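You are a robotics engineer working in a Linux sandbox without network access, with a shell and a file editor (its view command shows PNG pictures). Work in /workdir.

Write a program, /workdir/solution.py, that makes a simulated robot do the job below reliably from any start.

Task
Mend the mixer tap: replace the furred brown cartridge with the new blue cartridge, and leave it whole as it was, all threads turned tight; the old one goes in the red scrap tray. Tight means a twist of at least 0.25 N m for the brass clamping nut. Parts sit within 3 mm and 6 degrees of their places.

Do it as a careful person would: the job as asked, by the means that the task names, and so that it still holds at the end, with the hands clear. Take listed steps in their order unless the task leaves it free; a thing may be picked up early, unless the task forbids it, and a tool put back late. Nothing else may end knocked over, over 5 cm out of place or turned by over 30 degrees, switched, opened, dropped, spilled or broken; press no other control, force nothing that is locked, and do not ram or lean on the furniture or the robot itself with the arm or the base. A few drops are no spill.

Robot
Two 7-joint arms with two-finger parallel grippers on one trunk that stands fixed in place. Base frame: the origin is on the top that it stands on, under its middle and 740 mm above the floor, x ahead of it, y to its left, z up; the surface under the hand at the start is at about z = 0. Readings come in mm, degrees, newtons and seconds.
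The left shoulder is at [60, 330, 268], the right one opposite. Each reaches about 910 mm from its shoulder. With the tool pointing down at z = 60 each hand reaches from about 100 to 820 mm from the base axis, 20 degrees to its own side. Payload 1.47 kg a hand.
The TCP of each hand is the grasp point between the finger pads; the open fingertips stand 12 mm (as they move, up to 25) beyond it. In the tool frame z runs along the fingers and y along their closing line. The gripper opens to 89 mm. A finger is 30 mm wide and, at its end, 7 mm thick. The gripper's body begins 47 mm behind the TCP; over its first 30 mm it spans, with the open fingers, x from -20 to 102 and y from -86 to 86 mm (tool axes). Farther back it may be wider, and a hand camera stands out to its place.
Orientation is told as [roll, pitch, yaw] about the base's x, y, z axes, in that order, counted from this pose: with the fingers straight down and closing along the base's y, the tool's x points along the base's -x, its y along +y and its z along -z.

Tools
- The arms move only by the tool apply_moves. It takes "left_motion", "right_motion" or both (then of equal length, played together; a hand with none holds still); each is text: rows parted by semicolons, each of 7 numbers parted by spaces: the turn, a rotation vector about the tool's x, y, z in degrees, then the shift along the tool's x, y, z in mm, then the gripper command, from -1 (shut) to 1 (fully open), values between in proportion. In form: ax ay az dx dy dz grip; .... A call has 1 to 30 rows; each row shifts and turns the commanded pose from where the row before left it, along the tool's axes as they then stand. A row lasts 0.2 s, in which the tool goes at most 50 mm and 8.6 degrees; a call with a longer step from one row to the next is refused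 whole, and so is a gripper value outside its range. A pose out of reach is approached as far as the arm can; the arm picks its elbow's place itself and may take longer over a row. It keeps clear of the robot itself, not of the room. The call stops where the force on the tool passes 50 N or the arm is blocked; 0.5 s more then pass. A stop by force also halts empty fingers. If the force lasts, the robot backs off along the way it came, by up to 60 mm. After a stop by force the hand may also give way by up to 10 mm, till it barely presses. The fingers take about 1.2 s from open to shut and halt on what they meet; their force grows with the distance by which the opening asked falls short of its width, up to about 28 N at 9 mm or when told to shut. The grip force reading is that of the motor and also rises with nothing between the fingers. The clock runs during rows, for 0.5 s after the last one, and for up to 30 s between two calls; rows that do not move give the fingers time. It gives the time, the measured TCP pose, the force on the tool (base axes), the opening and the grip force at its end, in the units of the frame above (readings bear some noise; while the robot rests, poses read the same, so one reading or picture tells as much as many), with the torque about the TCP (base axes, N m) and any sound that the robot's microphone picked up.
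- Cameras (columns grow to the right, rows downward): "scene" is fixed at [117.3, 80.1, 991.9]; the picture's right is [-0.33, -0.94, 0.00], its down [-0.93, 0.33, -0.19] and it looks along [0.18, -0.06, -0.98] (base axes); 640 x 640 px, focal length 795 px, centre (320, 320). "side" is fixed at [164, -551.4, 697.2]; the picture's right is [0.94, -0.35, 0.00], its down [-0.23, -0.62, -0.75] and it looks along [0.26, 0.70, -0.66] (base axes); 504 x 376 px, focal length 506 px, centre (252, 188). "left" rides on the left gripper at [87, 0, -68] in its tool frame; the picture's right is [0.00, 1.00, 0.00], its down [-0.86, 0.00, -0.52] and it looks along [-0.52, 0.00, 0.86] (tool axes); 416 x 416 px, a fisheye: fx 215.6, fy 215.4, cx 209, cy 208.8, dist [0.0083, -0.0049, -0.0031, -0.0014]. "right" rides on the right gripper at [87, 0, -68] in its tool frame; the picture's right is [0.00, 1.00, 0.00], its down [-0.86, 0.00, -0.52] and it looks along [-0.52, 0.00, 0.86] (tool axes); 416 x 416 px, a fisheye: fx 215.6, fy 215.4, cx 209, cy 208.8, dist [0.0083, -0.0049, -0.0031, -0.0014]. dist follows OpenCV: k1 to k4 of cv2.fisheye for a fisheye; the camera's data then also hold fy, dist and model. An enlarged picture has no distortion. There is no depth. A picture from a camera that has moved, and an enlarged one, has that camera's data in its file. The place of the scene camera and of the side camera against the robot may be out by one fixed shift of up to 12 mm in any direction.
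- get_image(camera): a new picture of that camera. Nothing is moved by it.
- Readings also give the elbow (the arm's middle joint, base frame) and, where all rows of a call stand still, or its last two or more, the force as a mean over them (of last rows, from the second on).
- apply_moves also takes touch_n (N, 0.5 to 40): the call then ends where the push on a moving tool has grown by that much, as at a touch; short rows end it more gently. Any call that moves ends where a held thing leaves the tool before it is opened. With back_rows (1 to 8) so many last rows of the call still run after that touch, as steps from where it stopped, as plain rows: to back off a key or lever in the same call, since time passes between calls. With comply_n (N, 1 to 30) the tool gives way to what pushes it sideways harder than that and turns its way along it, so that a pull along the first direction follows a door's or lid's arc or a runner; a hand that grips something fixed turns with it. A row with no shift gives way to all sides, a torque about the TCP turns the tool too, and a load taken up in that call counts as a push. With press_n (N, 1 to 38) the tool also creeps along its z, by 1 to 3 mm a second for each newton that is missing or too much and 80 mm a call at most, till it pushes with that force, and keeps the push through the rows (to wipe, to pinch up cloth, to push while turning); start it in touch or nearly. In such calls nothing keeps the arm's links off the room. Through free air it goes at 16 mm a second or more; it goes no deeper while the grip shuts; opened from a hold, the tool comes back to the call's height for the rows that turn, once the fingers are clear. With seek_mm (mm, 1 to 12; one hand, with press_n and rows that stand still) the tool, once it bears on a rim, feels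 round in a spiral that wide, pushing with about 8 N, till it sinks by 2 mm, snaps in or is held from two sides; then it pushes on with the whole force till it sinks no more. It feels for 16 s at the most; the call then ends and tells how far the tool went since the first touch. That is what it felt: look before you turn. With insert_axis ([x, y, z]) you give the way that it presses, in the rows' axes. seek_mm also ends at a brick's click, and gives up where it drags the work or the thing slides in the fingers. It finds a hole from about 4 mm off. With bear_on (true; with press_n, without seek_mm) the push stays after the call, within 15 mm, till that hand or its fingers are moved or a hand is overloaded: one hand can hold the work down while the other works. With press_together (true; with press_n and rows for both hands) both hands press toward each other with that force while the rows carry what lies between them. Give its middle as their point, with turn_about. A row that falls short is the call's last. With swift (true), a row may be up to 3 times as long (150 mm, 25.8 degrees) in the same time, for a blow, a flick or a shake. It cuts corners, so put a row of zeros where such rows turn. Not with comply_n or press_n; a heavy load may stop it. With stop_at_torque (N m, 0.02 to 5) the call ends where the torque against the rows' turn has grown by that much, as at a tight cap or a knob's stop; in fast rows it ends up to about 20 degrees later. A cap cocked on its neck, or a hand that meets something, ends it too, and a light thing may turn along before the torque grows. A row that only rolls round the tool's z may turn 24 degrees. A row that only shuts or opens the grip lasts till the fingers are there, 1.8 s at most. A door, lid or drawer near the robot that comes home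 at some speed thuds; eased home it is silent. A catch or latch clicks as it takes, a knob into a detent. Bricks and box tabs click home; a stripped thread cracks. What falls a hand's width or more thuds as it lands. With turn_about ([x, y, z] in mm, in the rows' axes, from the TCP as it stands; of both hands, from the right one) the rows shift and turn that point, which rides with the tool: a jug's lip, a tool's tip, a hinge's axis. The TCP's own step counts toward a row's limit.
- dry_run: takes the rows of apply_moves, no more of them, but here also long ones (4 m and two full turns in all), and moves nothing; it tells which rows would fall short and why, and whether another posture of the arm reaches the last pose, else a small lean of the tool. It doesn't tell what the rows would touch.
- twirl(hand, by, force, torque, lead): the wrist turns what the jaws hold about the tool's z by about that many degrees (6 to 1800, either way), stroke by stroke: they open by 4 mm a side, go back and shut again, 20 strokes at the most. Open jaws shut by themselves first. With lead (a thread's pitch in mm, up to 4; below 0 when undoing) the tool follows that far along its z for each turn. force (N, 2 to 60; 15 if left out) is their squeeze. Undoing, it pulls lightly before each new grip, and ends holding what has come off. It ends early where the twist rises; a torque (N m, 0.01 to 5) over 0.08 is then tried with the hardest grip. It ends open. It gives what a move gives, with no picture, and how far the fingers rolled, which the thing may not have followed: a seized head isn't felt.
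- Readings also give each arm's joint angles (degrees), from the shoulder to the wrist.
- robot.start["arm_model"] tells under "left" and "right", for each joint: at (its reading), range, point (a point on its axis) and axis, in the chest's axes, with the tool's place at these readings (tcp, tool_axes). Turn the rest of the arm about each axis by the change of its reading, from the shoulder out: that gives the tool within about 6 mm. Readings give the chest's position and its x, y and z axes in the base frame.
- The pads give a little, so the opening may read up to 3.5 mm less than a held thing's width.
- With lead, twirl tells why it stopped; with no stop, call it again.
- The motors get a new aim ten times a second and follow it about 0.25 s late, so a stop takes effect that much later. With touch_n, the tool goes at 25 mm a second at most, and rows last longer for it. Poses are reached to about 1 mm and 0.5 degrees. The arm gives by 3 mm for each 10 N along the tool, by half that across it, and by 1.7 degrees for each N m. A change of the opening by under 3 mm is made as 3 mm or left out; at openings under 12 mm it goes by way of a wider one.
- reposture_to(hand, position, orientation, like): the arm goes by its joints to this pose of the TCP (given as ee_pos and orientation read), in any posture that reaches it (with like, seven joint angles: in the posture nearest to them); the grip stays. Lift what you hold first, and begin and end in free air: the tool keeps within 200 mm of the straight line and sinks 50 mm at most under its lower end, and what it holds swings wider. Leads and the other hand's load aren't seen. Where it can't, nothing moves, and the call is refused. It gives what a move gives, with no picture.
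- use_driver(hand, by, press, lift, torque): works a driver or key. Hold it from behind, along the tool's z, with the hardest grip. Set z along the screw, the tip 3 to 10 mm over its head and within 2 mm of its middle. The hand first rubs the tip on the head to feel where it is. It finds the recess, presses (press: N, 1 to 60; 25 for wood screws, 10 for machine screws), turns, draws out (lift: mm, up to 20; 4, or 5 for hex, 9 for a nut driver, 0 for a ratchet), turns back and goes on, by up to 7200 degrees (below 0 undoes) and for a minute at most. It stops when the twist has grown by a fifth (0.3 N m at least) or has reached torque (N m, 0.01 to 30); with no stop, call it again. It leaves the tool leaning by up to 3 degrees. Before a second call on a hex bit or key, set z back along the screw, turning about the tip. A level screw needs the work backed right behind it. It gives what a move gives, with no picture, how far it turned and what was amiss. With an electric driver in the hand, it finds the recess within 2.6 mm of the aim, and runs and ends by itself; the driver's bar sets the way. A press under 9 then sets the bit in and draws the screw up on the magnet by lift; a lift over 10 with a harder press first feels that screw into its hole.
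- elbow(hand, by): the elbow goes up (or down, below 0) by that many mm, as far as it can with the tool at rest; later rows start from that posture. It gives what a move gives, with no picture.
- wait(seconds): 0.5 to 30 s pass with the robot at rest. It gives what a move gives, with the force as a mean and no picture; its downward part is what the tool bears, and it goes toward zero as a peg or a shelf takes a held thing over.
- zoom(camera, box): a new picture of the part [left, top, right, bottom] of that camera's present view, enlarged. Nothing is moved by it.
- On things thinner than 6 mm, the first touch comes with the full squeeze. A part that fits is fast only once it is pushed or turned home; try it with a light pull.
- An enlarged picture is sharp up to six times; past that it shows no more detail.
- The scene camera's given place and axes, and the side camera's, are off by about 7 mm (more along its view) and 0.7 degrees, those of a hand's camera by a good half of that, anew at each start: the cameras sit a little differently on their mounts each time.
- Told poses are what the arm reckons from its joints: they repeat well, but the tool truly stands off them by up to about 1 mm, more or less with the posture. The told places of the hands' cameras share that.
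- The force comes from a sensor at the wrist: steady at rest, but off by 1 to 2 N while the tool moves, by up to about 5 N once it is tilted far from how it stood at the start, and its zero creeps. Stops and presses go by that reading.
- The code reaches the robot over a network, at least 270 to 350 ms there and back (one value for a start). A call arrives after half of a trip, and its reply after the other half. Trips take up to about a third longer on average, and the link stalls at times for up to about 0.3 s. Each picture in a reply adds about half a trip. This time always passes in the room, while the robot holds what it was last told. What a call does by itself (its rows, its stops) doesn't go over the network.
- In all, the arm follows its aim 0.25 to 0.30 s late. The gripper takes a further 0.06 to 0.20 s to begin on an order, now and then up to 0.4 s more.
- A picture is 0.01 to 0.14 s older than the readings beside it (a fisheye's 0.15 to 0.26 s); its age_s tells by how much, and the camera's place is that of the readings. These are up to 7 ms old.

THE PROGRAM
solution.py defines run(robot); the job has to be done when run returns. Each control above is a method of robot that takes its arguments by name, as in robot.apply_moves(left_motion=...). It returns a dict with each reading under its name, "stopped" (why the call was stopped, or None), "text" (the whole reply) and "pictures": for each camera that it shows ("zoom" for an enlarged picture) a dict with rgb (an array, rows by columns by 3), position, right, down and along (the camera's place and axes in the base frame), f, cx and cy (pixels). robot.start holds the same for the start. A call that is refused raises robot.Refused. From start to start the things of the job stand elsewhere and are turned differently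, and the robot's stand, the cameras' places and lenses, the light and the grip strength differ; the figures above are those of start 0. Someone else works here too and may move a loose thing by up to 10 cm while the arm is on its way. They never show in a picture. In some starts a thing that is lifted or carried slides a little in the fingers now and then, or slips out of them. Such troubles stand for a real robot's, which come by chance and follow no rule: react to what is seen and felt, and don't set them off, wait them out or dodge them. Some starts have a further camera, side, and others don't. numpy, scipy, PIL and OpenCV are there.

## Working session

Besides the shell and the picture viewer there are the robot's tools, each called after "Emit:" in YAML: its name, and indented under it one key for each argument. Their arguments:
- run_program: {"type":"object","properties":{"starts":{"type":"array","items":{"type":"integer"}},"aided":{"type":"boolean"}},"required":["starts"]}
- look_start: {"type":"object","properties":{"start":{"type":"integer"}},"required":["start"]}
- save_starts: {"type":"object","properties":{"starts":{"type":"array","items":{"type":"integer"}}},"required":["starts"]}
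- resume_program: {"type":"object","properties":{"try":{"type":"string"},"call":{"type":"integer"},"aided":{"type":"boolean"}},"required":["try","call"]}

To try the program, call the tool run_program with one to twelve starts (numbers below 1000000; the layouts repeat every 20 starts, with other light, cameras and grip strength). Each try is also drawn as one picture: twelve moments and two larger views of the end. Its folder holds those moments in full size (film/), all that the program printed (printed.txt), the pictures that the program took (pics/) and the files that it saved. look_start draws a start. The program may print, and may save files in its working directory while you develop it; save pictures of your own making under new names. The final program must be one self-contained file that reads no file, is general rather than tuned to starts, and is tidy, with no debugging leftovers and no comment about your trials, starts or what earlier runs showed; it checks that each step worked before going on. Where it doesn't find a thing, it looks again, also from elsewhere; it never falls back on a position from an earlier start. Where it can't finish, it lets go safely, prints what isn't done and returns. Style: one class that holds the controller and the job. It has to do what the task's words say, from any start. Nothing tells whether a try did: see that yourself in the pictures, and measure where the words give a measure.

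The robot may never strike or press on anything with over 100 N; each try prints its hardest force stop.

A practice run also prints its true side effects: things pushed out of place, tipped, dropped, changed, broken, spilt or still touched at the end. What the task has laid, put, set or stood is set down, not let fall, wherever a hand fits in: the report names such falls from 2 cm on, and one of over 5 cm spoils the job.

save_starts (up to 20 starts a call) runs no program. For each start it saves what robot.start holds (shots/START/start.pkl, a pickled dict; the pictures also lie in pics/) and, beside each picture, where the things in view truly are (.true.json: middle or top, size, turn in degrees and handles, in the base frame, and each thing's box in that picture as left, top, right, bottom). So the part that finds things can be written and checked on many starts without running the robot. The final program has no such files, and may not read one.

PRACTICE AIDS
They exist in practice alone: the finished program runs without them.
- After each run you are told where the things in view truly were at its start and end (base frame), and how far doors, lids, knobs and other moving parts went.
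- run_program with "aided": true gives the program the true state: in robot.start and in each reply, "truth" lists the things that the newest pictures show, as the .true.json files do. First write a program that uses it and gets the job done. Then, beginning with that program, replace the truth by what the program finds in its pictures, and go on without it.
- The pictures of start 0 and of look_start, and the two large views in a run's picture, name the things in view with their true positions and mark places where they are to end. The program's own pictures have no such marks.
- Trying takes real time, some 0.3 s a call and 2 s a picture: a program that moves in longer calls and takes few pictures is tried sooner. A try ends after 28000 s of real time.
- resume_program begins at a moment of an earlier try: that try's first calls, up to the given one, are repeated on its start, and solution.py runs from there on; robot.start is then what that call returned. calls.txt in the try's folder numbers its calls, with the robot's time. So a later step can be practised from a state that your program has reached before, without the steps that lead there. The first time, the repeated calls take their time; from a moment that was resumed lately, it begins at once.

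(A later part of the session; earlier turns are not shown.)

```bash
cd /workdir/src; cat a_geometry.py
```

```text
"""Mends a mixer tap: takes it apart, swaps the furred cartridge for the new one and builds it up again.

The left arm does the work and its hand camera the looking. Things are found by laying the edges of their
models on the edges in the pictures. Lengths are in mm and angles in degrees. A placement is a 4 x 4 matrix;
a stance is the hand's (x, y, z, roll, pitch, yaw). In the hand's frame z runs from the fingertips to the wrist,
y along the closing line, and the camera stands out toward -x. A part's frame has its origin in the middle of
its foot, z along its axis and x toward its key or arm.
"""
from contextlib import suppress
from functools import lru_cache
from types import SimpleNamespace

import cv2
import numpy as np
from numpy.linalg import inv, norm
from scipy.ndimage import distance_transform_edt, gaussian_filter1d, maximum_filter1d
from scipy.optimize import least_squares
from scipy.spatial import ConvexHull
from scipy.spatial.transform import Rotation


# ---------------------------------------------------------------- placements

def unit(v):
    return v / np.maximum(norm(v, axis=-1, keepdims=True), 1e-9)


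def pose(at=(0, 0, 0), roll=0.0, pitch=0.0, yaw=0.0):
    """A placement from a point and turns about the fixed x, y and z."""
    m = np.eye(4)
    m[:3, :3] = Rotation.from_euler('xyz', [roll, pitch, yaw], degrees=True).as_matrix()
    m[:3, 3] = at
    return m


def place(m, points):
    return np.asarray(points, float) @ m[:3, :3].T + m[:3, 3]


def nudge(at, pivot, change):
    """A placement after a shift and a turn about the pivot, both along the base axes."""
    m = np.eye(4)
    m[:3, :3] = Rotation.from_rotvec(change[3:], degrees=True).as_matrix()
    m[:3, 3] = pivot + change[:3] - m[:3, :3] @ pivot
    return m @ at


def frame(stance):
    return pose(stance[:3], *stance[3:])


def stance_of(m):
    """The stance of a hand placement, with the yaw inside the wrist's range."""
    roll, pitch, yaw = Rotation.from_matrix(m[:3, :3]).as_euler('xyz', degrees=True)
    return np.array([*m[:3, 3], roll, pitch, (yaw + 30) % 360 - 30])


def raised(stance, by):
    return np.asarray(stance, float) + [0, 0, by, 0, 0, 0]


def tilt_of(m):
    return float(np.degrees(np.arccos(np.clip(m[2, 2], -1, 1))))


def yaw_of(m):
    return float(np.degrees(np.arctan2(m[1, 0], m[0, 0])))


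def is_near(a, b, mm, degrees):
    """Whether two stances agree within a distance and a turn."""
    error = inv(frame(a)) @ frame(b)
    return norm(error[:3, 3]) < mm and Rotation.from_matrix(error[:3, :3]).magnitude() < np.radians(degrees)


def lattice(reach, step):
    """Shifts on a grid that fills the given reach along x, y and z."""
    lines = [np.arange(-int(r / step), int(r / step) + 1) * step for r in reach]
    return np.stack(np.meshgrid(*lines), 3).reshape(-1, 3).astype(float)


# ---------------------------------------------------------------- models

def lathe(profile, sides=48):
    """The rings of a turned solid; the (radius, height) profile runs out along its foot, up and in."""
    angle = np.arange(sides) * 2 * np.pi / sides
    return np.array([np.stack([r * np.cos(angle), r * np.sin(angle), np.full(sides, z)], 1) for r, z in profile])


def rounded(radius, start, inner, top):
    """A quarter ellipse in a profile, from the side wall to the top."""
    return [(inner + (radius - inner) * np.cos(a), start + (top - start) * np.sin(a))
            for a in np.linspace(0, np.pi / 2, 9)]


def hexagon(rings, which):
    """A turned solid with some of its rings drawn out to hexagons."""
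    angle = np.degrees(np.arctan2(rings[0, :, 1], rings[0, :, 0]))
    rings[which, :, :2] /= np.cos(np.radians(angle % 60 - 30))[:, None]
    return rings


def block(x, y, z):
    """The rings of a box with the given ranges."""
    rim = np.array([(y[1], z[0]), (y[1], z[1]), (y[0], z[1]), (y[0], z[0])], float)
    middle = np.tile(rim.mean(0), (4, 1))
    return np.array([np.c_[np.full(4, at), ring] for ring, at in zip((middle, rim, rim, middle), np.repeat(x, 2))])


def mesh(solids, mirror=False, mark=None):
    """The faces of some solids, and short pieces of all their edges with the normals on either side.

    A mirror is chrome; a mark is the (points, tint) of a small patch of another colour."""
    faces, normals, edges = [], [], []
    for rings in solids:
        beside = np.roll(rings, -1, 1)
        quads = np.stack([rings[:-1], beside[:-1], beside[1:], rings[1:]], 2)
        normal = unit(np.cross(quads[:, :, 2] - quads[:, :, 0], quads[:, :, 3] - quads[:, :, 1]))
        faces.append(quads.reshape(-1, 4, 3))
        normals.append(normal.reshape(-1, 3))
        edges.append(np.stack([rings[:-1], beside[:-1], np.roll(normal, 1, 0), normal], 2).reshape(-1, 4, 3))
        edges.append(np.stack([rings[:-1], rings[1:], np.roll(normal, 1, 1), normal], 2).reshape(-1, 4, 3))
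    edges = np.concatenate(edges)
    span = edges[:, 1] - edges[:, 0]
    count = np.ceil(norm(span, axis=1) / 2.0).astype(int)
    which = np.repeat(np.arange(len(edges)), count)
    share = np.concatenate([(np.arange(n) + 0.5) / n for n in count if n])
    corners, sides = edges[:, 0], edges[which, 2:]
    return SimpleNamespace(
        solids=solids, mirror=mirror, mark=mark, faces=np.concatenate(faces), normals=np.concatenate(normals),
        sides=sides, points=corners[which] + span[which] * share[:, None], steps=span[which] / count[which, None],
        sharp=np.sum(sides[:, 0] * sides[:, 1], 1) < 0.85, hull=corners[ConvexHull(corners).vertices],
        middle=(corners.min(0) + corners.max(0)) / 2, size=np.ptp(corners, axis=0))


def pinches(width, low, high, turns=range(0, 360, 15), axis=np.eye(4)):
    """Ways for the pads to meet a part along a stretch of an axis: a frame with y across, width and length."""
    return [(axis @ pose([0, 0, (low + high) / 2], yaw=turn), width, high - low) for turn in turns]


GREY, BRASS, RED = (0.03, -0.1), (0.21, -0.78), (0.85, -0.1)


def cartridge(title, tint):
    return SimpleNamespace(
        title=title, tint=tint, clarity=0.62, seat=74, entry=4, period=360, width=21, tips=42, press=5, poke=None,
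        shape=mesh([lathe([(0, 0), (14.85, 0), (14.85, 35), (10.4, 35), (10.4, 62), (0, 62)]),
                    block((-4.5, 4.5), (-4.5, 4.5), (62, 78.1)), block((14.5, 18.4), (-3.25, 3.25), (9.7, 34.3))],
                   mark=(np.array([(16.7, 0, 34.4), (18.5, 0, 30), (18.5, 0, 24)]), RED)),
        lean=9, rests=[(0, 0, 1), (1, 0, 0), (1, 1.7, 0), (1, -1.7, 0), (-1, 1.7, 0), (-1, -1.7, 0)],
        pinches=pinches(21, 36, 62) + pinches(30, 2, 34))


def lever(arm):
    hub = lathe([(0, 0), (20.9, 0), *rounded(20.9, 19.8, 15.5, 24.9), (5, 24.9), (5, 30), (4, 31), (0, 31)])
    return mesh([hub, arm], mirror=True, mark=(lathe([(2, 31.1), (5.1, 28.5)], 6).reshape(-1, 3), BRASS))


# tint: colour as log(red / green), log(blue / green).   clarity: how strong its edges usually show.
# seat: height of its foot in the tap.   entry: the most that it stands above that once it has gone on.
# period: the turn after which it looks the same.   width, tips: opening and fingertip height in the plain grip.
# press: force that takes it home.   poke: opening at which the fingertips can push a snap fit from above.
# lean: the tilt from which it still falls onto its foot.   rests: where "up" may be when it lies loose.
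LEVER_ARM = pose([0, 0, 20], pitch=90)
PARTS = {
    'cap': SimpleNamespace(
        title='lever cap', tint=GREY, clarity=0.68, seat=162, entry=3.5, period=15, width=19, tips=2.5, press=18,
        shape=mesh([lathe([*rounded(6, 0, 0, 7)[::-1], (9.5, 0), (9.5, 12), (7.5, 14), (0, 14)])]),
        poke=0, lean=30, rests=[(0, 0, 1), (0, 0, -1), (1, 0, 0)], pinches=pinches(19, 0, 12)),
    'lever': SimpleNamespace(
        title='lever', tint=GREY, clarity=0.6, seat=137, entry=6, period=360, width=41.5, tips=4, press=28,
        shape=lever(block((15, 76.8), (-8.1, 8.1), (16.5, 22.5))), poke=14, lean=30,
        rests=[(0, 0, 1), (-0.17, 1, 0), (-0.17, -1, 0), (-0.12, 0, -1), (-0.08, 0.47, -0.88), (-0.08, -0.47, -0.88)],
        pinches=pinches(41.5, 0, 20) + pinches(18, 26, 70, (0, 180), LEVER_ARM)
        + pinches(7, 26, 70, (90, 270), LEVER_ARM)),
    'ring': SimpleNamespace(
        title='limit ring', tint=(0.16, -1.14), clarity=0.66, seat=123, entry=4, period=15, width=36, tips=2, press=3,
        shape=mesh([lathe([(11.9, 0), (17.25, 0), (18, 0.75), (18, 11.25), (17.25, 12), (11.9, 12), (11.15, 11.25),
                           (11.15, 0.75), (11.9, 0)])]),
        poke=None, lean=45, rests=[(0, 0, 1), (1, 0, 0)], pinches=pinches(36, 0, 12)),
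    'dome': SimpleNamespace(
        title='dome cover', tint=GREY, clarity=0.53, seat=82, entry=7, period=15, width=55, tips=16, press=24,
        shape=mesh([lathe([(25.2, 0), (27.7, 0), *rounded(27.7, 34.4, 21.3, 40.5), (11.85, 41.1), (11.85, 37),
                           (25.2, 37), (25.2, 0)])], mirror=True),
        poke=26, lean=25, rests=[(0, 0, 1), (0, 0, -1), (1, 0, 0)], pinches=pinches(55, 0, 34)),
    'nut': SimpleNamespace(
        title='clamping nut', tint=BRASS, clarity=0.66, seat=86, entry=11, period=60, width=42.5, tips=6, press=4,
        shape=mesh([hexagon(lathe([(19.5, 0), (21.4, 0), (21.4, 24), (21.3, 24), (21.3, 28.4), (20.6, 29.1), (12, 29.1),
                                   (11.3, 28.4), *rounded(19.5, 20, 11.3, 26)[::-1], (19.5, 0)]), [1, 2])]),
        poke=None, lean=28, rests=[(0, 0, 1), (0, 0, -1), (0, 1, 0)],
        pinches=pinches(42.5, 0, 24, range(0, 360, 60)) + pinches(49, 0, 24, range(30, 360, 60))),
    'old': cartridge('old cartridge', (0.24, -0.41)),
    'new': cartridge('new cartridge', (-0.37, 0.43)),
}
# Only from near does the lever's arm show out to its rounded edges.
NEAR_LEVER = lever(block((15, 78), (-9, 9), (16, 23)))
COVERS = ('cap', 'lever', 'ring', 'dome', 'nut')
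PITCH, THREAD = 1.5, 4.5

BODY = [block((-59.6, 59.6), (-64.8, 64.8), (10, 22)),
        lathe([(0, 22), (27.4, 22), (27.4, 82.5), (18.65, 82.5), (18.65, 94.3), (16, 94.3), (16, 74), (0, 74)]),
        place(pose([99.5, 0, 74], pitch=-7), block((-80, 0), (-10, 10), (-18, 0)))]
PLATE = mesh(BODY[:1])
BOARD_TOP = 10.0
BOARD = mesh([block((-330, 330), (-140, 140), (0, BOARD_TOP))])
TRAY = mesh([block((-55, 55), (-45, 45), (0, 4)),
             *(block(x, (-45, 45), (0, 30)) for x in ((-55, -50), (50, 55))),
             *(block((-55, 55), y, (0, 30)) for y in ((-45, -40), (40, 45)))])


@lru_cache(maxsize=None)
def tap_shape(stack):
    """The tap's body with the given (name, yaw) parts in their seats."""
    seated = [place(pose([0, 0, PARTS[name].seat], yaw=yaw), solid)
              for name, yaw in stack for solid in PARTS[name].shape.solids]
    return mesh(BODY + seated)


def fingertip(gap):
    """How far the fingertips stand beyond the TCP."""
    return float(np.interp(gap, [0, 20, 30, 40, 50, 60, 75, 89], [25, 25.7, 25.3, 24.6, 23.3, 21.4, 17.5, 12.3]))


@lru_cache(maxsize=None)
def pads(gap):
    return mesh([block((-15.5, 15.5), (y, y + 7), (-fingertip(gap), 45)) for y in (gap / 2, -gap / 2 - 7)])


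@lru_cache(maxsize=None)
def hand_points(gap):
    """Points that fill the fingers, the gripper's body, its camera and the wrist."""
    half, end = gap / 2, -fingertip(gap)
    boxes = [((-15.5, 15.5), (half, half + 7), (end, 45), 5),
             ((-12, 12), (half + 7, half + 14), (end + 13, 45), 7),
             ((-13, 13), (half + 14, half + 22), (end + 40, end + 95), 9),
             ((-13, 13), (half + 22, half + 36), (end + 52, end + 95), 9),
             ((-13, 13), (half + 36, half + 50), (end + 64, end + 95), 9),
             ((-21, 21), (0, 50), (47, 80), 10), ((-30, 30), (0, 50), (80, 120), 14),
             ((-38, 38), (0, 50), (120, 205), 16), ((32, 57), (0, 17), (85, 125), 12),
             ((-106, -68), (0, 15), (50, 90), 10), ((-68, -20), (0, 12), (70, 100), 12),
             ((-65, 65), (0, 65), (205, 340), 22)]
    side = np.concatenate([
        np.stack(np.meshgrid(*(np.linspace(a, b, int((b - a) / step) + 2) for a, b in ranges)), 3).reshape(-1, 3)
        for *ranges, step in boxes])
    return np.concatenate([side, side * [1, -1, 1]])


@lru_cache(maxsize=None)
def hand_hull(gap):
    points = hand_points(gap)
    return points[ConvexHull(points).vertices]


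# ---------------------------------------------------------------- pictures

def make_view(picture, mend=np.eye(4)):
    """A picture with its camera's placement, mended by a correction in the camera's own axes."""
    at = pose(picture['position'])
    at[:3, :3] = Rotation.from_matrix(np.array([picture['right'], picture['down'], picture['along']]).T).as_matrix()
    rgb = np.asarray(picture['rgb'], np.float32)
    level = cv2.GaussianBlur(np.log(rgb + 12), (0, 0), 1.0)
    return SimpleNamespace(
        at=at @ mend, tone=cv2.GaussianBlur(np.log(rgb + 25), (0, 0), 0.8), tint=level[..., ::2] - level[..., 1:2],
        size=np.array(rgb.shape[1::-1]), focal=np.array([picture['f'], picture.get('fy', picture['f'])]),
        centre=np.array([picture['cx'], picture['cy']]) - 0.5,
        dist=picture['dist'] if picture.get('model') == 'fisheye' else None)


def project(view, points):
    local = (np.asarray(points, float) - view.at[:3, 3]) @ view.at[:3, :3]
    if view.dist is None:
        return view.centre + view.focal * local[..., :2] / np.maximum(local[..., 2:], 1e-6)
    angle = np.arctan2(norm(local[..., :2], axis=-1), local[..., 2])
    bent = np.maximum(angle * np.polyval([*view.dist[::-1], 1], angle ** 2), 0.9 * angle)
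    return view.centre + view.focal * unit(local[..., :2]) * bent[..., None]


def sample(image, pixels):
    pixels = pixels.astype(np.float32)
    return cv2.remap(image, pixels[..., 0], pixels[..., 1], cv2.INTER_LINEAR, borderMode=cv2.BORDER_REPLICATE)


def hidden(shape, at, eye, points):
    """Which of the points a shape at this placement hides from the eye."""
    eye, points = place(inv(at), eye), place(inv(at), points)
    rays = (points - eye).astype(np.float32)
    depth = np.sum((shape.faces[:, 0] - eye) * shape.normals, 1).astype(np.float32)
    faces, normals, depth = shape.faces[depth < 0] - eye, shape.normals[depth < 0], depth[depth < 0]
    walls = np.cross(faces, np.roll(faces, -1, 1)).astype(np.float32)
    covered = depth > (rays - 0.8 * unit(rays)) @ normals.T.astype(np.float32)
    for k in range(4):
        covered &= rays @ walls[:, k].T <= 0
    return covered.any(1)


def outline(shape, at, view, others=()):
    """Points and steps along the edges of a shape that show in a view; in chrome the horizon is one of them."""
    eye = view.at[:3, 3]
    gaze = unit(place(inv(at), eye) - shape.points)
    facing = np.einsum('nkj,nj->nk', shape.sides, gaze)
    front = facing > 0
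    keep = (front[:, 0] != front[:, 1]) | (shape.sharp & front[:, 0])
    if shape.mirror:
        skyward = (2 * facing[..., None] * shape.sides - gaze[:, None]) @ at[2, :3] > -0.1
        keep |= front[:, 0] & (skyward[:, 0] != skyward[:, 1])
    points, steps = place(at, shape.points[keep]), shape.steps[keep] @ at[:3, :3].T
    for other, other_at in [(shape, at), *others]:
        seen = ~hidden(other, other_at, eye, points)
        if seen.sum() > 8:
            points, steps = points[seen], steps[seen]
    return points, steps


def edge_profiles(view, points, steps, reach):
    """How much like an edge the picture looks at each pixel across the given edge pieces."""
    pixels = project(view, points)
    along = project(view, points + steps) - pixels
    across = unit(along)[:, ::-1] * [1, -1]
    line = pixels[:, None] + across[:, None] * np.arange(-reach, reach + 1)[:, None]
    tones = sum(sample(view.tone, line + k * unit(along)[:, None]) for k in (-3, -1, 1, 3)) / 4
    slope = norm(np.gradient(tones, axis=1), axis=2)
    crest = np.maximum(slope - gaussian_filter1d(slope, 3.0, axis=1), 0)
    inside = np.all((line > 1) & (line < view.size - 2), 2)
    return crest / (crest + 0.02) * inside, across, norm(along, axis=1) * inside[:, reach]


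def leeway(shifts, turns, axes=np.eye(4)):
    """The likely errors of a guess along and about some axes, each as a row of a shift and a turn."""
    sizes = np.array([*shifts, *turns], float)
    return (np.kron(np.eye(2), axes[:3, :3].T) * sizes[:, None])[sizes > 0]


def mark_shows(shape, at, views):
    """The share of a shape's mark that is seen where it should be."""
    if shape.mark is None:
        return 0.0
    points, hits = place(at, shape.mark[0]), []
    for view in views:
        tinted = norm(sample(view.tint, project(view, points)[None])[0] - shape.mark[1], axis=1) < 0.45
        hits += list(tinted[~hidden(shape, at, view.at[:3, 3], points)])
    return sum(hits) / max(len(hits), 1)


def fit(shape, at, views, freedom, others=()):
    """Lays a shape's edges on those in the views, within the freedom. Gives their strength and the placement."""
    rng = np.random.default_rng(0)
    total = np.zeros(len(freedom))
    for spread in (1.0, 0.4, 0.15):
        pivot = place(at, shape.middle)
        seen = []
        for view in views:
            points, steps = outline(shape, at, view, others)
            moves = freedom[:, None, :3] + np.cross(np.radians(freedom[:, None, 3:]), points - pivot)
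            seen.append((view, points, steps, (project(view, points + moves * 0.01) - project(view, points)) * 100))
        scale = np.sqrt(np.mean(np.concatenate([np.sum(flow ** 2, (0, 2)) for *_, flow in seen])) / 2)
        reach = int(np.clip(3 * spread * scale, 8, 90))
        rows = []
        for view, points, steps, flow in seen:
            profile, across, length = edge_profiles(view, points, steps, reach)
            rows.append((profile, np.sum(flow * across, 2).T,
                         length * norm(points - view.at[:3, 3], axis=1) / view.focal[0]))
        profile, gain, length = (np.concatenate(column) for column in zip(*rows))
        weight = length / max(length.sum(), 50.0)
        mean, cover = np.zeros(len(freedom)), np.eye(len(freedom)) * spread ** 2
        for _ in range(9):
            blur = 0.3 * np.sqrt(np.mean(np.sum(gain @ cover * gain, 1)))
            soft = gaussian_filter1d(maximum_filter1d(profile, 1 + 2 * int(blur / 2), axis=1), max(blur, 0.3), axis=1)
            tries = rng.multivariate_normal(mean, cover, 400)
            grid = np.stack(np.broadcast_arrays(tries @ gain.T + reach, np.arange(len(gain))), 2)
            worth = sample(soft.astype(np.float32), grid) @ weight - 0.002 * np.sum((tries + total) ** 2, 1)
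            best = tries[np.argsort(-worth)[:40]]
            mean, cover = best.mean(0), 0.8 * np.atleast_2d(np.cov(best.T)) + 0.2 * cover
        total += mean
        at = nudge(at, pivot, mean @ freedom)
    return float(worth.max()) + 0.12 * mark_shows(shape, at, views), at


def best_fits(shape, guesses, views, freedom, others=()):
    """The fits from several guesses, the strongest first."""
    return sorted((fit(shape, at, views, freedom, others) for at in guesses), key=lambda item: -item[0])


def edge_maps(view, slack):
    """Edge strength for eight directions, stacked one below the other and widened by some pixels."""
    du, dv = np.gradient(view.tone, axis=1), np.gradient(view.tone, axis=0)
    size = 1 + 2 * int(slack)
    maps = []
    for angle in np.arange(8) * np.pi / 8:
        c, s = np.cos(angle), np.sin(angle)
        slope = norm(du * c + dv * s, axis=2) - norm(dv * c - du * s, axis=2)
        crest = np.maximum(slope - cv2.GaussianBlur(np.maximum(slope, 0), (0, 0), 3.0), 0)
        strength = cv2.GaussianBlur((crest / (crest + 0.03)).astype(np.float32), (0, 0), 0.7)
        strength = cv2.GaussianBlur(cv2.dilate(strength, np.ones((size, size))), (0, 0), 0.3 + slack / 2)
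        strength[[0, -1]] = strength[:, [0, -1]] = 0
        maps.append(strength)
    return np.concatenate(maps)


def sweep(shape, guesses, view, shifts, step, others=()):
    """Tries each guess at each shift, which lie a step apart; gives their best places, the strongest first."""
    distance = norm(place(guesses[0], shape.middle) - view.at[:3, 3])
    maps = edge_maps(view, 0.5 * step * view.focal[0] / distance)
    found = []
    for at in guesses:
        points, steps = outline(shape, at, view, others)
        along = project(view, points + steps) - project(view, points)
        run = np.cumsum(norm(along, axis=1))
        pick = np.searchsorted(run, (np.arange(120) + 0.5) / 120 * run[-1])
        pixels = np.clip(project(view, points[pick] + shifts[:, None]), 0, view.size - 1)
        pixels[..., 1] += np.round(np.arctan2(-along[pick, 0], along[pick, 1]) * 8 / np.pi) % 8 * view.size[1]
        worth = sample(maps, pixels).mean(1)
        at = pose(shifts[worth.argmax()]) @ at
        found.append((worth.max() + 0.12 * mark_shows(shape, at, [view]), at))
    return [at for _, at in sorted(found, key=lambda item: -item[0])]


def has_tint(part, at, view):
    """Whether a fair share of a part's model lies on its colour."""
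    pixels = project(view, place(at, part.shape.points[::7]))
    return np.percentile(norm(sample(view.tint, pixels[None])[0] - part.tint, axis=1), 10) < 0.27


def lying_fits(part, spot, yaw, floors, view, others):
    """Fits of a part near a spot, in each way that it can lie on floors of some heights; the strongest first."""
    shape, guesses = part.shape, []
    for rest in part.rests:
        lying = pose()
        lying[:3, :3] = Rotation.align_vectors([0, 0, 1], rest)[0].as_matrix()
        lying[:3, 3] = -np.array([*place(lying, shape.middle)[:2], place(lying, shape.hull)[:, 2].min()])
        turns = yaw + np.arange(0, part.period if rest[:2] == (0, 0) else 360, 15)
        tries = [pose([*spot, floor], yaw=turn) @ lying for floor in floors for turn in turns]
        guesses += sweep(shape, tries, view, lattice((39, 39, 0), 3), 3)[:4]
    found = best_fits(shape, guesses, [view], leeway((2, 2, 1), (3, 3, 5)), others)
    return [at for _, at in found if found[0][0] > 0.45 * part.clarity and has_tint(part, at, view)]


# ---------------------------------------------------------------- maps of the top

CELL = 2.0
GRID = np.stack(np.meshgrid(np.arange(-80, 760, CELL), np.arange(-460, 740, CELL), indexing='ij'), 2)


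def cells(points):
    index = np.round((np.asarray(points)[..., :2] - GRID[0, 0]) / CELL).astype(int)
    return tuple(np.moveaxis(np.clip(index, 0, np.array(GRID.shape[:2]) - 1), -1, 0))


def level_pixels(view, z):
    """The pixel of each map cell at a height, and whether it shows in the wide view above the fingers."""
    pixels = project(view, np.dstack([GRID, np.full(GRID.shape[:2], z)]))
    return pixels, (norm(pixels - view.centre, axis=2) < 0.49 * view.size[0]) & (pixels[..., 1] < 0.6 * view.size[1])


def covered_by(view, things):
    """The pixels of a view that some (shape, placement) things take up."""
    mask = np.zeros(view.size[::-1], np.uint8)
    for shape, at in things:
        for solid in shape.solids:
            corners = project(view, place(at, solid.reshape(-1, 3)))
            cv2.fillConvexPoly(mask, cv2.convexHull(np.round(corners).astype(np.int32)), 1)
    return cv2.dilate(mask, np.ones((7, 7))).astype(np.float32)


def largest_box(mask):
    """The placement and the sides, the longer along x, of the rectangle round a map's largest patch."""
    mask = cv2.morphologyEx(mask.astype(np.uint8), cv2.MORPH_OPEN, np.ones((5, 5)))
    count, labels, stats, _ = cv2.connectedComponentsWithStats(mask)
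    if count < 2:
        return np.eye(4), np.zeros(2)
    patch = labels == 1 + stats[1:, cv2.CC_STAT_AREA].argmax()
    centre, sides, turn = cv2.minAreaRect(GRID[patch].astype(np.float32))
    return pose([*centre, 0], yaw=turn + 90 * (sides[0] < sides[1])), np.array(sorted(sides)[::-1])


def within(at, sides):
    """The map cells inside a rectangle."""
    return np.all(np.abs((GRID - at[:2, 3]) @ at[:2, :2]) < np.asarray(sides) / 2, 2)


def heights(shape, at):
    """The height of a shape's top over each map cell, a little widened."""
    faces = place(at, shape.faces[shape.normals @ at[2, :3] > 0.02])
    tops = faces[..., 2].max(1)
    corners = np.stack(cells(faces)[::-1], 2).astype(np.int32)
    layer = np.zeros(GRID.shape[:2], np.float32)
    for k in np.argsort(tops):
        cv2.fillConvexPoly(layer, corners[k], float(tops[k]))
    return cv2.dilate(layer, np.ones((3, 3)))


def headroom(points, relief):
    """How far the lowest of some points stays above a map of heights."""
    return float(np.min(points[:, 2] - relief[cells(points)]))


def hover(shape, at, relief):
    """How far a shape's lowest points are above the floor under them; below 0 if they are sunk in it."""
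    corners = place(at, shape.hull)
    lowest = corners[:, 2].min()
    return float(lowest - np.median(relief[cells(corners[corners[:, 2] < lowest + 3])]))


def settled(shape, at, relief):
    """A placement without the small errors that would have it hover, sink in or stand askew on a level floor."""
    if abs(hover(shape, at, relief)) > 3:
        return at
    floor = place(at, shape.hull)[:, 2].min() - hover(shape, at, relief)
    if tilt_of(at) < 5:
        at = pose(at[:3, 3], yaw=yaw_of(at))
    return pose([0, 0, floor - place(at, shape.hull)[:, 2].min()]) @ at


def peaks(score, apart, least, most):
    """The places of a map's highest peaks that lie some way apart."""
    score, found = score.copy(), []
    while len(found) < most and score.max() > least:
        found.append(GRID[np.unravel_index(score.argmax(), score.shape)])
        score[norm(GRID - found[-1], axis=2) < apart] = -np.inf
    return found


# ---------------------------------------------------------------- grips

LEANS = np.array([(roll, pitch) for roll in range(-60, 61, 5) for pitch in range(-25, 76, 5)], float)


def opening(width):
    return int(round(width)) + 16


def plain_grip(part, turn):
    """A part's placement in a hand that holds it from straight above; at no turn its x faces the camera."""
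    return pose([0, 0, -fingertip(part.width) - part.tips], yaw=180 + turn)


def best_lean(part, grasp, width):
    """The hand's roll and pitch that set a held part down nearest to upright, and how poor that is.

    A part that can't be brought near enough for its weight to stand it up is laid on its side."""
    x, y, z = grasp[:3, 2]
    exact = np.degrees([np.arctan2(y, z), -np.arcsin(np.clip(x, -1, 1))])
    leans = np.vstack([np.clip(exact, LEANS.min(0), LEANS.max(0)), LEANS])
    roll, pitch = np.radians(leans).T
    ups = np.stack([-np.sin(pitch), np.cos(pitch) * np.sin(roll), np.cos(pitch) * np.cos(roll)])
    lowest = (place(grasp, part.shape.hull[::3]) @ ups).min(0)
    drop = np.maximum(lowest + 1 - (hand_hull(opening(width)) @ ups).min(0), 0)
    tilt = np.degrees(np.arccos(np.clip(grasp[:3, 2] @ ups, -1, 1)))
    kind = np.min([1.5 * (tilt / part.lean) ** 2, 5 + ((tilt - 88) / 10) ** 2, 10 + ((tilt - 180) / 30) ** 2], 0)
    cost = (kind + 0.3 * drop + 0.06 * (place(grasp, part.shape.middle) @ ups - lowest)
            + (leans[:, 0] / 70) ** 2 + (leans[:, 1] / 90) ** 2)
    return float(cost.min()), leans[cost.argmin()]


def other_grips(part, at, rng):
    """Grips from all sides on a part as it lies, as (part in hand, width), the best for standing it up first."""
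    floor = place(at, part.shape.hull)[:, 2].min()
    found = []
    for _ in range(6000):
        across, width, length = part.pinches[rng.integers(len(part.pinches))]
        towards = across @ pose(pitch=rng.uniform(0, 360))
        up = (at @ towards)[2, :3]
        if up[2] < 0.25 or abs(up[1]) > 0.8 or up[0] > 0.45:
            continue
        end = fingertip(width)
        for side, depth in rng.uniform((-22, -10), (22, 30), (3, 2)):
            grasp = inv(towards @ pose([side, 0, end - depth]))
            line = place(grasp @ across, np.outer(np.arange(-length / 2, length / 2, 0.5), [0, 0, 1]))
            cover = 0.5 * np.sum((np.abs(line[:, 0]) < 14.5) & (line[:, 2] > 1.5 - end) & (line[:, 2] < 25))
            if cover < 3 or place(at @ inv(grasp), hand_hull(opening(width)))[:, 2].min() < floor + 1.5:
                continue
            x, y, z = place(grasp, part.shape.points[::5]).T
            if np.any((z > 42) | ((np.abs(x) < 17.5) & (z > -end - 2) & (np.abs(y) > width / 2 + 1))):
                continue
            cost = best_lean(part, grasp, width)[0] + 8 / cover + up[0] ** 2 / 2 + up[1] ** 2
            found.append((cost, grasp, width))
    return [(grasp, width) for _, grasp, width in sorted(found, key=lambda item: item[0])]
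```

```bash
cd /workdir/src; sed -n 1,430p b_class.py
```

```text
# ---------------------------------------------------------------- the job

OPEN = 89
TOOL = np.diag([-1.0, 1.0, -1.0, 1.0])
SHOULDER = np.array([60.0, 330.0])
RIGHT_REST = np.array([250.0, -420.0, 420.0])
READY, POSTURE = [360, 260, 420], [65, -42, -30, 115, -20, 100, -140]
LOOKOUTS = np.array([(370, 110, 340, 0, 0, 0), (300, -60, 340, 0, 0, 90), (320, 380, 340, 0, 0, 90)], float)
LOOSE_TOP = 92
TIGHT = 0.45


class TapMender:
    """Controls the robot and does the job.

    A LookupError means that a try failed and is to be made anew; a RuntimeError that the job can't go on."""

    def __init__(self, robot):
        self.robot = robot
        self.rng = np.random.default_rng(0)
        self.reading = robot.start
        self.seen = np.array([*self.reading['left_ee_pos'], *self.reading['left_orientation']])
        self.aim = self.seen.copy()
        self.gap = OPEN
        self.lens = None
        self.mend = np.eye(4)
        self.lookouts = []
        self.bare = self.ground = np.zeros(GRID.shape[:2], np.float32)
        self.board = None
        self.tap = None
        self.tray = None
        self.stack = dict.fromkeys(('old', *COVERS), 0)
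        self.places = {}
        self.held = None
        self.grasp = None
        self.fallen = set()
        self.nut_yaw = 0.0

    # ------------------------------------------------------------ moving

    @staticmethod
    def rows(start, end, count):
        frames = [frame(stance) for stance in np.linspace(start, end, count + 1)]
        steps = [TOOL @ inv(a) @ b @ TOOL for a, b in zip(frames, frames[1:])]
        return [[*Rotation.from_matrix(step[:3, :3]).as_rotvec(degrees=True), *step[:3, 3]] for step in steps]

    @staticmethod
    def motion(rows, gap):
        return '; '.join(' '.join(f'{value:.4f}' for value in (*row, 2 * gap / OPEN - 1)) for row in rows)

    def play(self, rows, end, **options):
        """Runs rows that lead to a stance and follows where the arm's aim then is; gives why they stopped."""
        reply = self.reading = self.robot.apply_moves(left_motion=self.motion(rows, self.gap), **options)
        self.seen = np.array([*reply['left_ee_pos'], *reply['left_orientation']])
        middle = (self.aim[5] + end[5]) / 2
        self.seen[5] = middle + (self.seen[5] - middle + 180) % 360 - 180
        error = self.seen - end
        gain = np.where(np.abs(error) > (1.2, 1.2, 1.2, 0.8, 0.8, 0.8), 1.0, (0.35, 0.35, 0.35, 0.2, 0.2, 0.2))
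        if norm(reply['left_force']) > 4 and not reply['stopped']:
            gain[:3] = 0
        if reply['stopped'] or 'press_n' in options:
            gain[0 if 'comply_n' in options else 2:3] = 1
        if 'seek_mm' in options:
            gain[:] = 1
        self.aim = end + gain * error
        if self.held:
            self.check_held()
        return reply['stopped']

    def check_held(self):
        """Raises a LookupError if the held part is gone from the fingers."""
        if 'left the tool' in (self.reading['stopped'] or ''):
            self.reading = {**self.robot.wait(seconds=1.5), 'stopped': self.reading['stopped']}
        if self.reading['left_finger_gap'] < 3:
            name = self.let_loose()
            self.fallen.add(name)
            self.move(raised(self.aim, 30), step=15)
            raise LookupError(f'the {PARTS[name].title} slipped out of the fingers')

    def move(self, to, step=40.0, **options):
        """Goes straight to a stance in rows of some length; gives why it was stopped."""
        while True:
            span = to - self.aim
            count = int(max(norm(span[:3]) / step, np.abs(span[3:]).sum() / 8.3)) + 1
            now = min(count, 30)
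            end = self.aim + span * now / count
            stopped = self.play(self.rows(self.aim, end, now), end, **options)
            if stopped and 'left the tool' in stopped:
                continue
            if stopped or now == count:
                return stopped

    def spin(self, by, rise=0.0, step=15.0, **options):
        """Turns the hand about its own axis, counter-clockwise seen from above."""
        count = min(int(np.ceil(abs(by) / step)), 30)
        rows = [[0, 0, -by / count, 0, 0, -rise / count]] * count
        return self.play(rows, self.aim + [0, 0, rise, 0, 0, by], **options)

    def jaws(self, gap):
        self.gap = gap
        self.play([[0] * 6], self.aim)

    def press(self, force):
        """Pushes along the hand's axis; tells whether something was heard to snap home."""
        self.play([[0] * 6] * 8, self.aim, press_n=force)
        return 'snap' in self.reading['text']

    def load(self):
        """The force on the hand and the torque about its TCP."""
        return np.array([self.reading['left_force'], self.reading['left_ft_torque']])

    def swept(self, stance, gap=None):
        """Points of the hand, and of what it holds, at a stance."""
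        points = hand_points(int(self.reading['left_finger_gap']) if gap is None else gap)
        if self.held:
            points = np.concatenate([points, place(self.grasp, PARTS[self.held].shape.points[::9])])
        return place(frame(stance), points)

    def route(self, to):
        """Stances that lead up, over everything on the way and down to a stance; the hand goes far only upright."""
        way = [self.aim, to]
        far = not is_near(self.aim, raised(to, self.aim[2] - to[2]), 40, 20)
        if far and max(tilt_of(frame(stance)) for stance in way) > 26:
            way[1:1] = [stance * [1, 1, 1, 0, 0, 1] for stance in way]
        relief = np.maximum(self.relief(), 75)
        height = 20 + max(stance[2] - headroom(self.swept(stance), relief)
                          for a, b in zip(way, way[1:]) for stance in np.linspace(a, b, 30))
        stances = [self.aim, *(raised(stance, max(height - stance[2], 0)) for stance in way), to]
        return [b for a, b in zip(stances, stances[1:]) if np.abs(b - a).max() > 0.5]

    def reaches(self, to, *further):
        """Whether the arm can follow the route to a stance and go on from there, without turning its wrist over."""
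        if to[5] > 305 or frame(to)[:2, 2] @ unit(SHOULDER - to[:2]) > 0.35:
            return False
        stances = [self.aim, *self.route(to), *further]
        rows = [row for a, b in zip(stances, stances[1:])
                for row in self.rows(a, b, 2 + int(np.abs(b - a)[3:].max() / 30))]
        return not rows or 'fall short' not in self.robot.dry_run(left_motion=self.motion(rows, self.gap))['text']

    def travel(self, to, gap=None):
        """Follows the route to a stance: gently when loaded, and by touch down among the loose things.

        An empty hand takes on a new opening on the way."""
        depth = max(LOOSE_TOP - self.swept(to, gap)[:, 2].min(), 0)
        for stance in self.route(raised(to, depth)):
            upward = norm(stance[:2] - self.aim[:2]) < 5 and stance[2] > self.aim[2]
            if gap is not None and not upward:
                self.gap = gap
            if self.move(stance, step=(14 if upward else 25) if self.held else 40):
                raise LookupError('the hand met something on its way')
            if not is_near(self.seen, stance, 10, 5):
                raise LookupError('the arm fell short')
        if gap is not None and abs(self.reading['left_finger_gap'] - gap) > 4:
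            self.jaws(gap)
        if depth and self.move(to, step=5, touch_n=5):
            raise LookupError('the hand met something on its way down')

    def clear_right_arm(self):
        right = frame([*self.reading['right_ee_pos'], *self.reading['right_orientation']]) @ TOOL
        way = place(inv(right), RIGHT_REST)
        count = int(norm(way) / 45) + 1
        self.reading = self.robot.apply_moves(right_motion=self.motion([[0, 0, 0, *way / count]] * count, OPEN))
        if self.reading['stopped']:
            raise LookupError('the right arm was stopped on its way')

    def get_ready(self):
        """Brings the arm high over the top, in a posture with room for its wrist."""
        self.move(raised(self.aim, max(READY[2] - self.aim[2], 0)))
        with suppress(self.robot.Refused):
            self.reading = self.robot.reposture_to(hand='left', position=READY, orientation=[0, 0, 0], like=POSTURE)
            self.seen = stance_of(frame([*self.reading['left_ee_pos'], *self.reading['left_orientation']]))
            self.aim = self.seen.copy()

    # ------------------------------------------------------------ what is where

    def things(self, without=None):
        """The (shape, placement) of the tap, the tray and the loose parts, as far as they are known."""
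        things = [(PARTS[name].shape, at) for name, at in self.places.items() if name != without]
        if self.tap is not None:
            things.append((tap_shape(tuple(self.stack.items())), self.tap))
        if self.tray is not None:
            things.append((TRAY, self.tray))
        return things

    def relief(self, without=None, ground=None):
        """The height of whatever stands on each map cell."""
        layers = [heights(shape, at) for shape, at in self.things(without)]
        return np.max([self.ground if ground is None else ground, *layers], 0)

    def stack_top(self):
        return tap_shape(tuple(self.stack.items())).hull[:, 2].max()

    def over_tap(self, at):
        x, y, z = place(inv(self.tap), at[:3, 3])
        return np.hypot(x, y) < 35 and z > 60

    def let_loose(self):
        """Notes that the held part now lies about where the hand has it."""
        name, self.held = self.held, None
        self.places[name] = frame(self.seen) @ self.grasp
        return name

    def free_spots(self):
        """Places on the board with the most room round them."""
        taken = (self.relief() > BOARD_TOP + 1) | ~self.board | (norm(GRID - SHOULDER, axis=2) < 255)
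        room = np.minimum(distance_transform_edt(~taken) * CELL, 65)
        return peaks(room - 0.04 * norm(GRID - self.tap[:2, 3], axis=2), 45, 15, 16)

    # ------------------------------------------------------------ looking

    def look(self):
        picture = self.robot.get_image(camera='left')['pictures']['left']
        self.lens = make_view(picture)
        self.lens.mount = inv(frame(self.seen)) @ self.lens.at
        return make_view(picture, self.mend)

    def look_closely(self, point, radius):
        """An enlarged view of what lies round a point."""
        self.lens.at = frame(self.seen) @ self.lens.mount @ self.mend
        half = np.clip(self.lens.focal[0] * np.arctan(radius / norm(point - self.lens.at[:3, 3])), 35, 130)
        centre = np.clip(project(self.lens, point), half + 1, self.lens.size - half - 1)
        box = [int(value) for value in (*(centre - half), *(centre + half))]
        return make_view(self.robot.zoom(camera='left', box=box)['pictures']['zoom'], self.mend)

    def stand_over(self, spot, name=None, yaw=None, aside=0, apart=False):
        """Brings the hand over a spot so that its camera has a free sight of it.

        With aside the hand stands that far beyond the spot; with apart it looks from another side than now."""
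        relief, sight = self.relief(), self.relief(without=name)
        wish = np.clip(self.aim[5] if yaw is None else yaw, 15, 285)
        options = []
        for turn in range(15, 300, 15):
            for beyond in (aside, 85 - aside):
                stance = np.array([*place(pose(spot, yaw=turn), [beyond, 0, 0])[:2], spot[2] + 100, 0, 0, turn])
                stance = raised(stance, max(20 - headroom(self.swept(stance), np.maximum(relief, 75)), 0))
                eye = (frame(stance) @ self.lens.mount)[:3, 3]
                blocked = headroom(np.linspace(spot, eye, 40)[5:], sight) < 0
                same_side = apart and abs((turn - self.aim[5] + 180) % 360 - 180) < 70
                cost = stance[2] + 0.1 * abs(turn - wish) + 200 * blocked + 400 * same_side + 25 * (beyond != aside)
                options.append((cost, stance))
        for _, stance in sorted(options, key=lambda option: option[0])[:24]:
            if self.reaches(stance):
                self.travel(stance, None if self.held else OPEN)
                return True
        return False

    def spot_tap(self):
        """Finds the tap roughly, from the first lookout that shows it."""
        shape = tap_shape(tuple(self.stack.items()))
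        for stance in LOOKOUTS:
            self.travel(stance)
            view = self.look()
            guesses = [pose([*stance[:2], 0], yaw=yaw) for yaw in range(0, 360, 12)]
            guesses = sweep(shape, guesses, view, lattice((200, 260, 0), 7), 7)[:4]
            worth, at = best_fits(shape, guesses, [view], leeway((5, 5, 8), (0, 0, 4)))[0]
            if worth > 0.35:
                self.tap = pose([*at[:2, 3], 0], yaw=yaw_of(at))
                return
        raise RuntimeError('the tap was not found')

    def tap_stance(self, turn=0.0, height=225.0):
        """The stance over the tap; at no turn the camera is on the side of the spout."""
        return stance_of(self.tap @ pose([0, 0, height], yaw=180 + turn))

    def sight(self, shape, foot, radius, in_front):
        """Where the camera is told to be, and where it sees the top of a piece of the tap, in its own axes."""
        at = self.tap @ pose([0, 0, foot])
        view = self.look_closely(place(at, shape.middle), radius)
        at = sweep(shape, [at], view, lattice((22, 22, 0), 1.2), 1.2, [(other, at) for other in in_front])[0]
        at = fit(shape, at, [view], leeway((2, 2, 3), (0, 0, 1)), [(other, at) for other in in_front])[1]
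        return view.at @ inv(self.mend), place(inv(view.at) @ at, [0, 0, shape.hull[:, 2].max()])

    def calibrate(self):
        """Finds how the camera truly sits on the hand, from views of the tap's cap and plate from five sides.

        The round of views is made again until it bears out the one before."""
        column = mesh(tap_shape(tuple(self.stack.items())).solids[1:])
        targets = [(PARTS['cap'].shape, PARTS['cap'].seat, 36, []), (PLATE, 0, 100, [column])]
        tops = np.array([(0, 0, foot + shape.hull[:, 2].max()) for shape, foot, *_ in targets])
        for again in range(5):
            sights = []
            for x, z, *turns in ((0, 225, 0, 0, 0), (0, 225, 0, 0, 100), (0, 225, 0, 0, 200),
                                 (0, 235, 0, -20, 200), (40, 260, 15, 0, 100)):
                self.travel(np.array([self.tap[0, 3] + x, self.tap[1, 3], z, *turns]))
                sights += [(k, *self.sight(*target)) for k, target in enumerate(targets)]

            def misses(x):
                mend, feet = frame(x[:6]), x[6:].reshape(2, 3)
                errors = np.array([place(inv(told @ mend), feet[k] + tops[k]) - seen for k, told, seen in sights])
                rays = unit(np.array([seen for *_, seen in sights]))
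                errors -= 0.7 * rays * np.sum(errors * rays, 1, keepdims=True)
                return np.r_[errors.ravel() / 0.2, x[:3] / 6, x[3:6] / 0.6, x[8] / 0.5, (feet[1] - feet[0]) / 0.4]

            guess = np.r_[np.zeros(6), self.tap[:3, 3], self.tap[:3, 3]]
            result = least_squares(misses, guess, loss='cauchy', f_scale=3)
            change = norm(place(frame(result.x[:6]) - self.mend, [0, 0, 130]))
            self.mend, self.tap = frame(result.x[:6]), pose(result.x[6:9], yaw=yaw_of(self.tap))
            if change < 0.7 * again and np.sum(np.abs(result.fun[:3 * len(sights)]) > 5) < 4:
                return
        raise RuntimeError('the hand camera could not be calibrated')

    def survey(self):
        """Finds the board and the tray, and keeps the views for telling later what has changed."""
        self.lookouts = []
        for stance in LOOKOUTS:
            self.travel(stance)
            self.lookouts.append((stance, self.look()))
        views = [view for _, view in self.lookouts]
        guesses = [self.tap @ pose(yaw=turn) for turn in range(0, 180, 3)]
        guesses = sweep(BOARD, guesses, views[0], lattice((270, 270, 0), 10), 10)[:4]
        worth, board = best_fits(BOARD, guesses, views, leeway((6, 6, 0), (0, 0, 1.5)))[0]
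        if worth < 0.26:
            raise LookupError('the board was not found')
        self.board = within(board, BOARD.size[:2])
        self.bare = BOARD_TOP * self.board.astype(np.float32)
        for centre, radius in (((0, 0), 62), (SHOULDER, 75), (SHOULDER * [1, -1], 75)):
            self.bare[norm(GRID - centre, axis=2) < radius] = 110
        self.tray = next((at for at in map(self.tray_in, views) if at is not None), None)
        self.ground = np.maximum(self.bare, self.clutter(board, views)).astype(np.float32)

    def clutter(self, board, views):
        """The likely height of what lies about the board: all that no view shows smooth and in the top's colour."""
        sides = BOARD.size[:2]
        around, table = within(board, sides + 160) & ~within(board, sides + 30), within(board, sides + 16)
        if self.tray is not None:
            table |= within(self.tray, TRAY.size[:2] + 50)
        shown = np.zeros_like(table)
        for view in views:
            pixels, shows = level_pixels(view, BOARD_TOP / 2)
            tint = sample(view.tint, pixels)
            smooth = sample(norm(view.tone - cv2.GaussianBlur(view.tone, (0, 0), 3), axis=2), pixels) < 0.06
            table |= shows & smooth & (norm(tint - np.median(tint[around & shows], 0), axis=2) < 0.04)
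            shown |= shows
        taken = cv2.morphologyEx((shown & ~table).astype(np.uint8), cv2.MORPH_OPEN, np.ones((21, 21)))
        taken = (cv2.morphologyEx(taken, cv2.MORPH_CLOSE, np.ones((21, 61))) > 0) & ~self.board
        heaps = np.minimum(1.5 * CELL * distance_transform_edt(taken), 90)
        # Beyond the board's far edge room is left for a pale sheet that leans back and hardly shows against the top.
        beyond = (GRID - board[:2, 3]) @ board[:2, 1] * np.sign(board[0, 1]) - sides[1] / 2
        return np.maximum(heaps, np.minimum(1.5 * (beyond - 15), 280))

    def tray_in(self, view):
        """The tray's placement, if a wide view shows the whole of it."""
        pixels, shows = level_pixels(view, BOARD_TOP + 25)
        red, blue = np.moveaxis(sample(view.tint, pixels) - RED, 2, 0)
        at, sides = largest_box(shows & (red > -0.4) & (np.abs(blue) < 0.25))
        if np.abs(sides - TRAY.size[:2]).max() > 20:
            return None
        return pose([0, 0, min(self.bare[within(at, sides - 20)].max(), BOARD_TOP)]) @ at

    def find_tray(self):
        """Measures the tray from straight above it."""
        lookouts = list(LOOKOUTS)
        for _ in range(8):
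            last = self.tray
            if last is None or not self.stand_over(last[:3, 3] + [0, 0, 50], aside=85):
                if not lookouts:
                    break
                self.travel(lookouts.pop(0))
            self.tray = self.tray_in(self.look())
            if last is not None and self.tray is not None and norm(self.tray[:2, 3] - last[:2, 3]) < 25:
                return
        if self.tray is None:
            raise LookupError('the tray was not found')

    def measure_tap(self):
        """Measures the tap from where the hand is over it; gives the view."""
        shape = tap_shape(tuple(self.stack.items()))
        others = [(PARTS[name].shape, at) for name, at in self.places.items() if self.over_tap(at)]
        if self.held:
            others.append((PARTS[self.held].shape, frame(self.seen) @ self.grasp))
        view = self.look_closely(place(self.tap, [0, 0, 0.6 * self.stack_top() + 25]), 62)
        for reach, turns in ((8, [0]), (40, range(-24, 25, 6))):
            guesses = [self.tap @ pose(yaw=turn) for turn in turns]
            guesses = sweep(shape, guesses, view, lattice((reach, reach, 0), reach / 16), reach / 16)[:3]
            freedom = leeway((1.5, 1.5, 0), (0, 0, 1 + reach / 20))
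            worth, at = best_fits(shape, [self.tap, *guesses], [view], freedom, others)[0]
            if worth > 0.35:
                break
        if worth < 0.25:
            self.spot_tap()
            raise LookupError('the tap was not where it had been')
        self.tap = at
        return view

    def find_on_tap(self, name):
        """The placement of a part that sits somewhere on the tap's stem, or None."""
        part = PARTS[name]
        self.travel(self.tap_stance(), OPEN)
        views = [self.measure_tap()]
        others = [(tap_shape(tuple(self.stack.items())), self.tap)]
        turns = np.arange(0, part.period, 15)
        swivel = 5 * (len(turns) > 1)
        seats = [self.tap @ pose([0, 0, part.seat], yaw=turn) for turn in turns]
        seats = seats[:1] + sweep(part.shape, seats, views[0], np.zeros((1, 3)), 2, others)[:4]
        worth, at = best_fits(part.shape, seats, views, leeway((0.6, 0.6, 2), (0.5, 0.5, swivel)), others)[0]
        if worth > 0.85 * part.clarity:
            return at
        span = (self.stack_top() - part.seat) / 2
        halfway = self.tap @ pose([0, 0, part.seat + span])
        tilts = [np.eye(4)] + [pose(yaw=side) @ pose(pitch=13) @ pose(yaw=-side) for side in range(0, 360, 60)]
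        guesses = [halfway @ tilt @ pose(yaw=turn) for tilt in tilts for turn in turns]
        guesses = sweep(part.shape, guesses, views[0], lattice((6, 6, span + 4), 2), 2)[:6]
        self.travel(self.tap_stance(90))
        views.append(self.look_closely(place(halfway, [0, 0, part.shape.middle[2]]), 62))
        worth, at = best_fits(part.shape, [at, *guesses], views, leeway((2, 2, 3), (4, 4, swivel)), others)[0]
        return at if worth > 0.6 * part.clarity and has_tint(part, at, views[0]) else None

    def examine(self, name, spot, yaw=180.0):
        """Looks for a part near a spot, from two sides; gives how well it shows and its placement, or None."""
        part, shape = PARTS[name], PARTS[name].shape
        relief = self.relief(name, self.bare)
        others = [(other, at) for other, at in self.things(without=name) if norm(at[:2, 3] - spot) < 150]
        around = relief[cells(spot + lattice((20, 20, 0), 10)[:, :2])]
        levels, counts = np.unique(np.minimum(np.round(around / 2) * 2, 40), return_counts=True)
        floors = levels[np.argsort(-counts)[:2]]
        centre = np.array([*spot, floors[0] + shape.size.min() / 2])
        if not self.stand_over(centre, name, stance_of(pose(yaw=yaw + 180))[5]):
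            return 0.0, None
        for _ in range(3):
            views = [self.look_closely(centre, norm(shape.size) / 2 + 35)]
            guesses = lying_fits(part, centre[:2], yaw, floors, views[0], others)[:8]
            if not guesses:
                return 0.0, None
            aimed, centre = centre, place(guesses[0], shape.middle)
            if norm(centre[:2] - aimed[:2]) < 20:
                break
        if self.stand_over(centre, name, apart=True):
            views.append(self.look_closely(centre, norm(shape.size) / 2 + 15))
```

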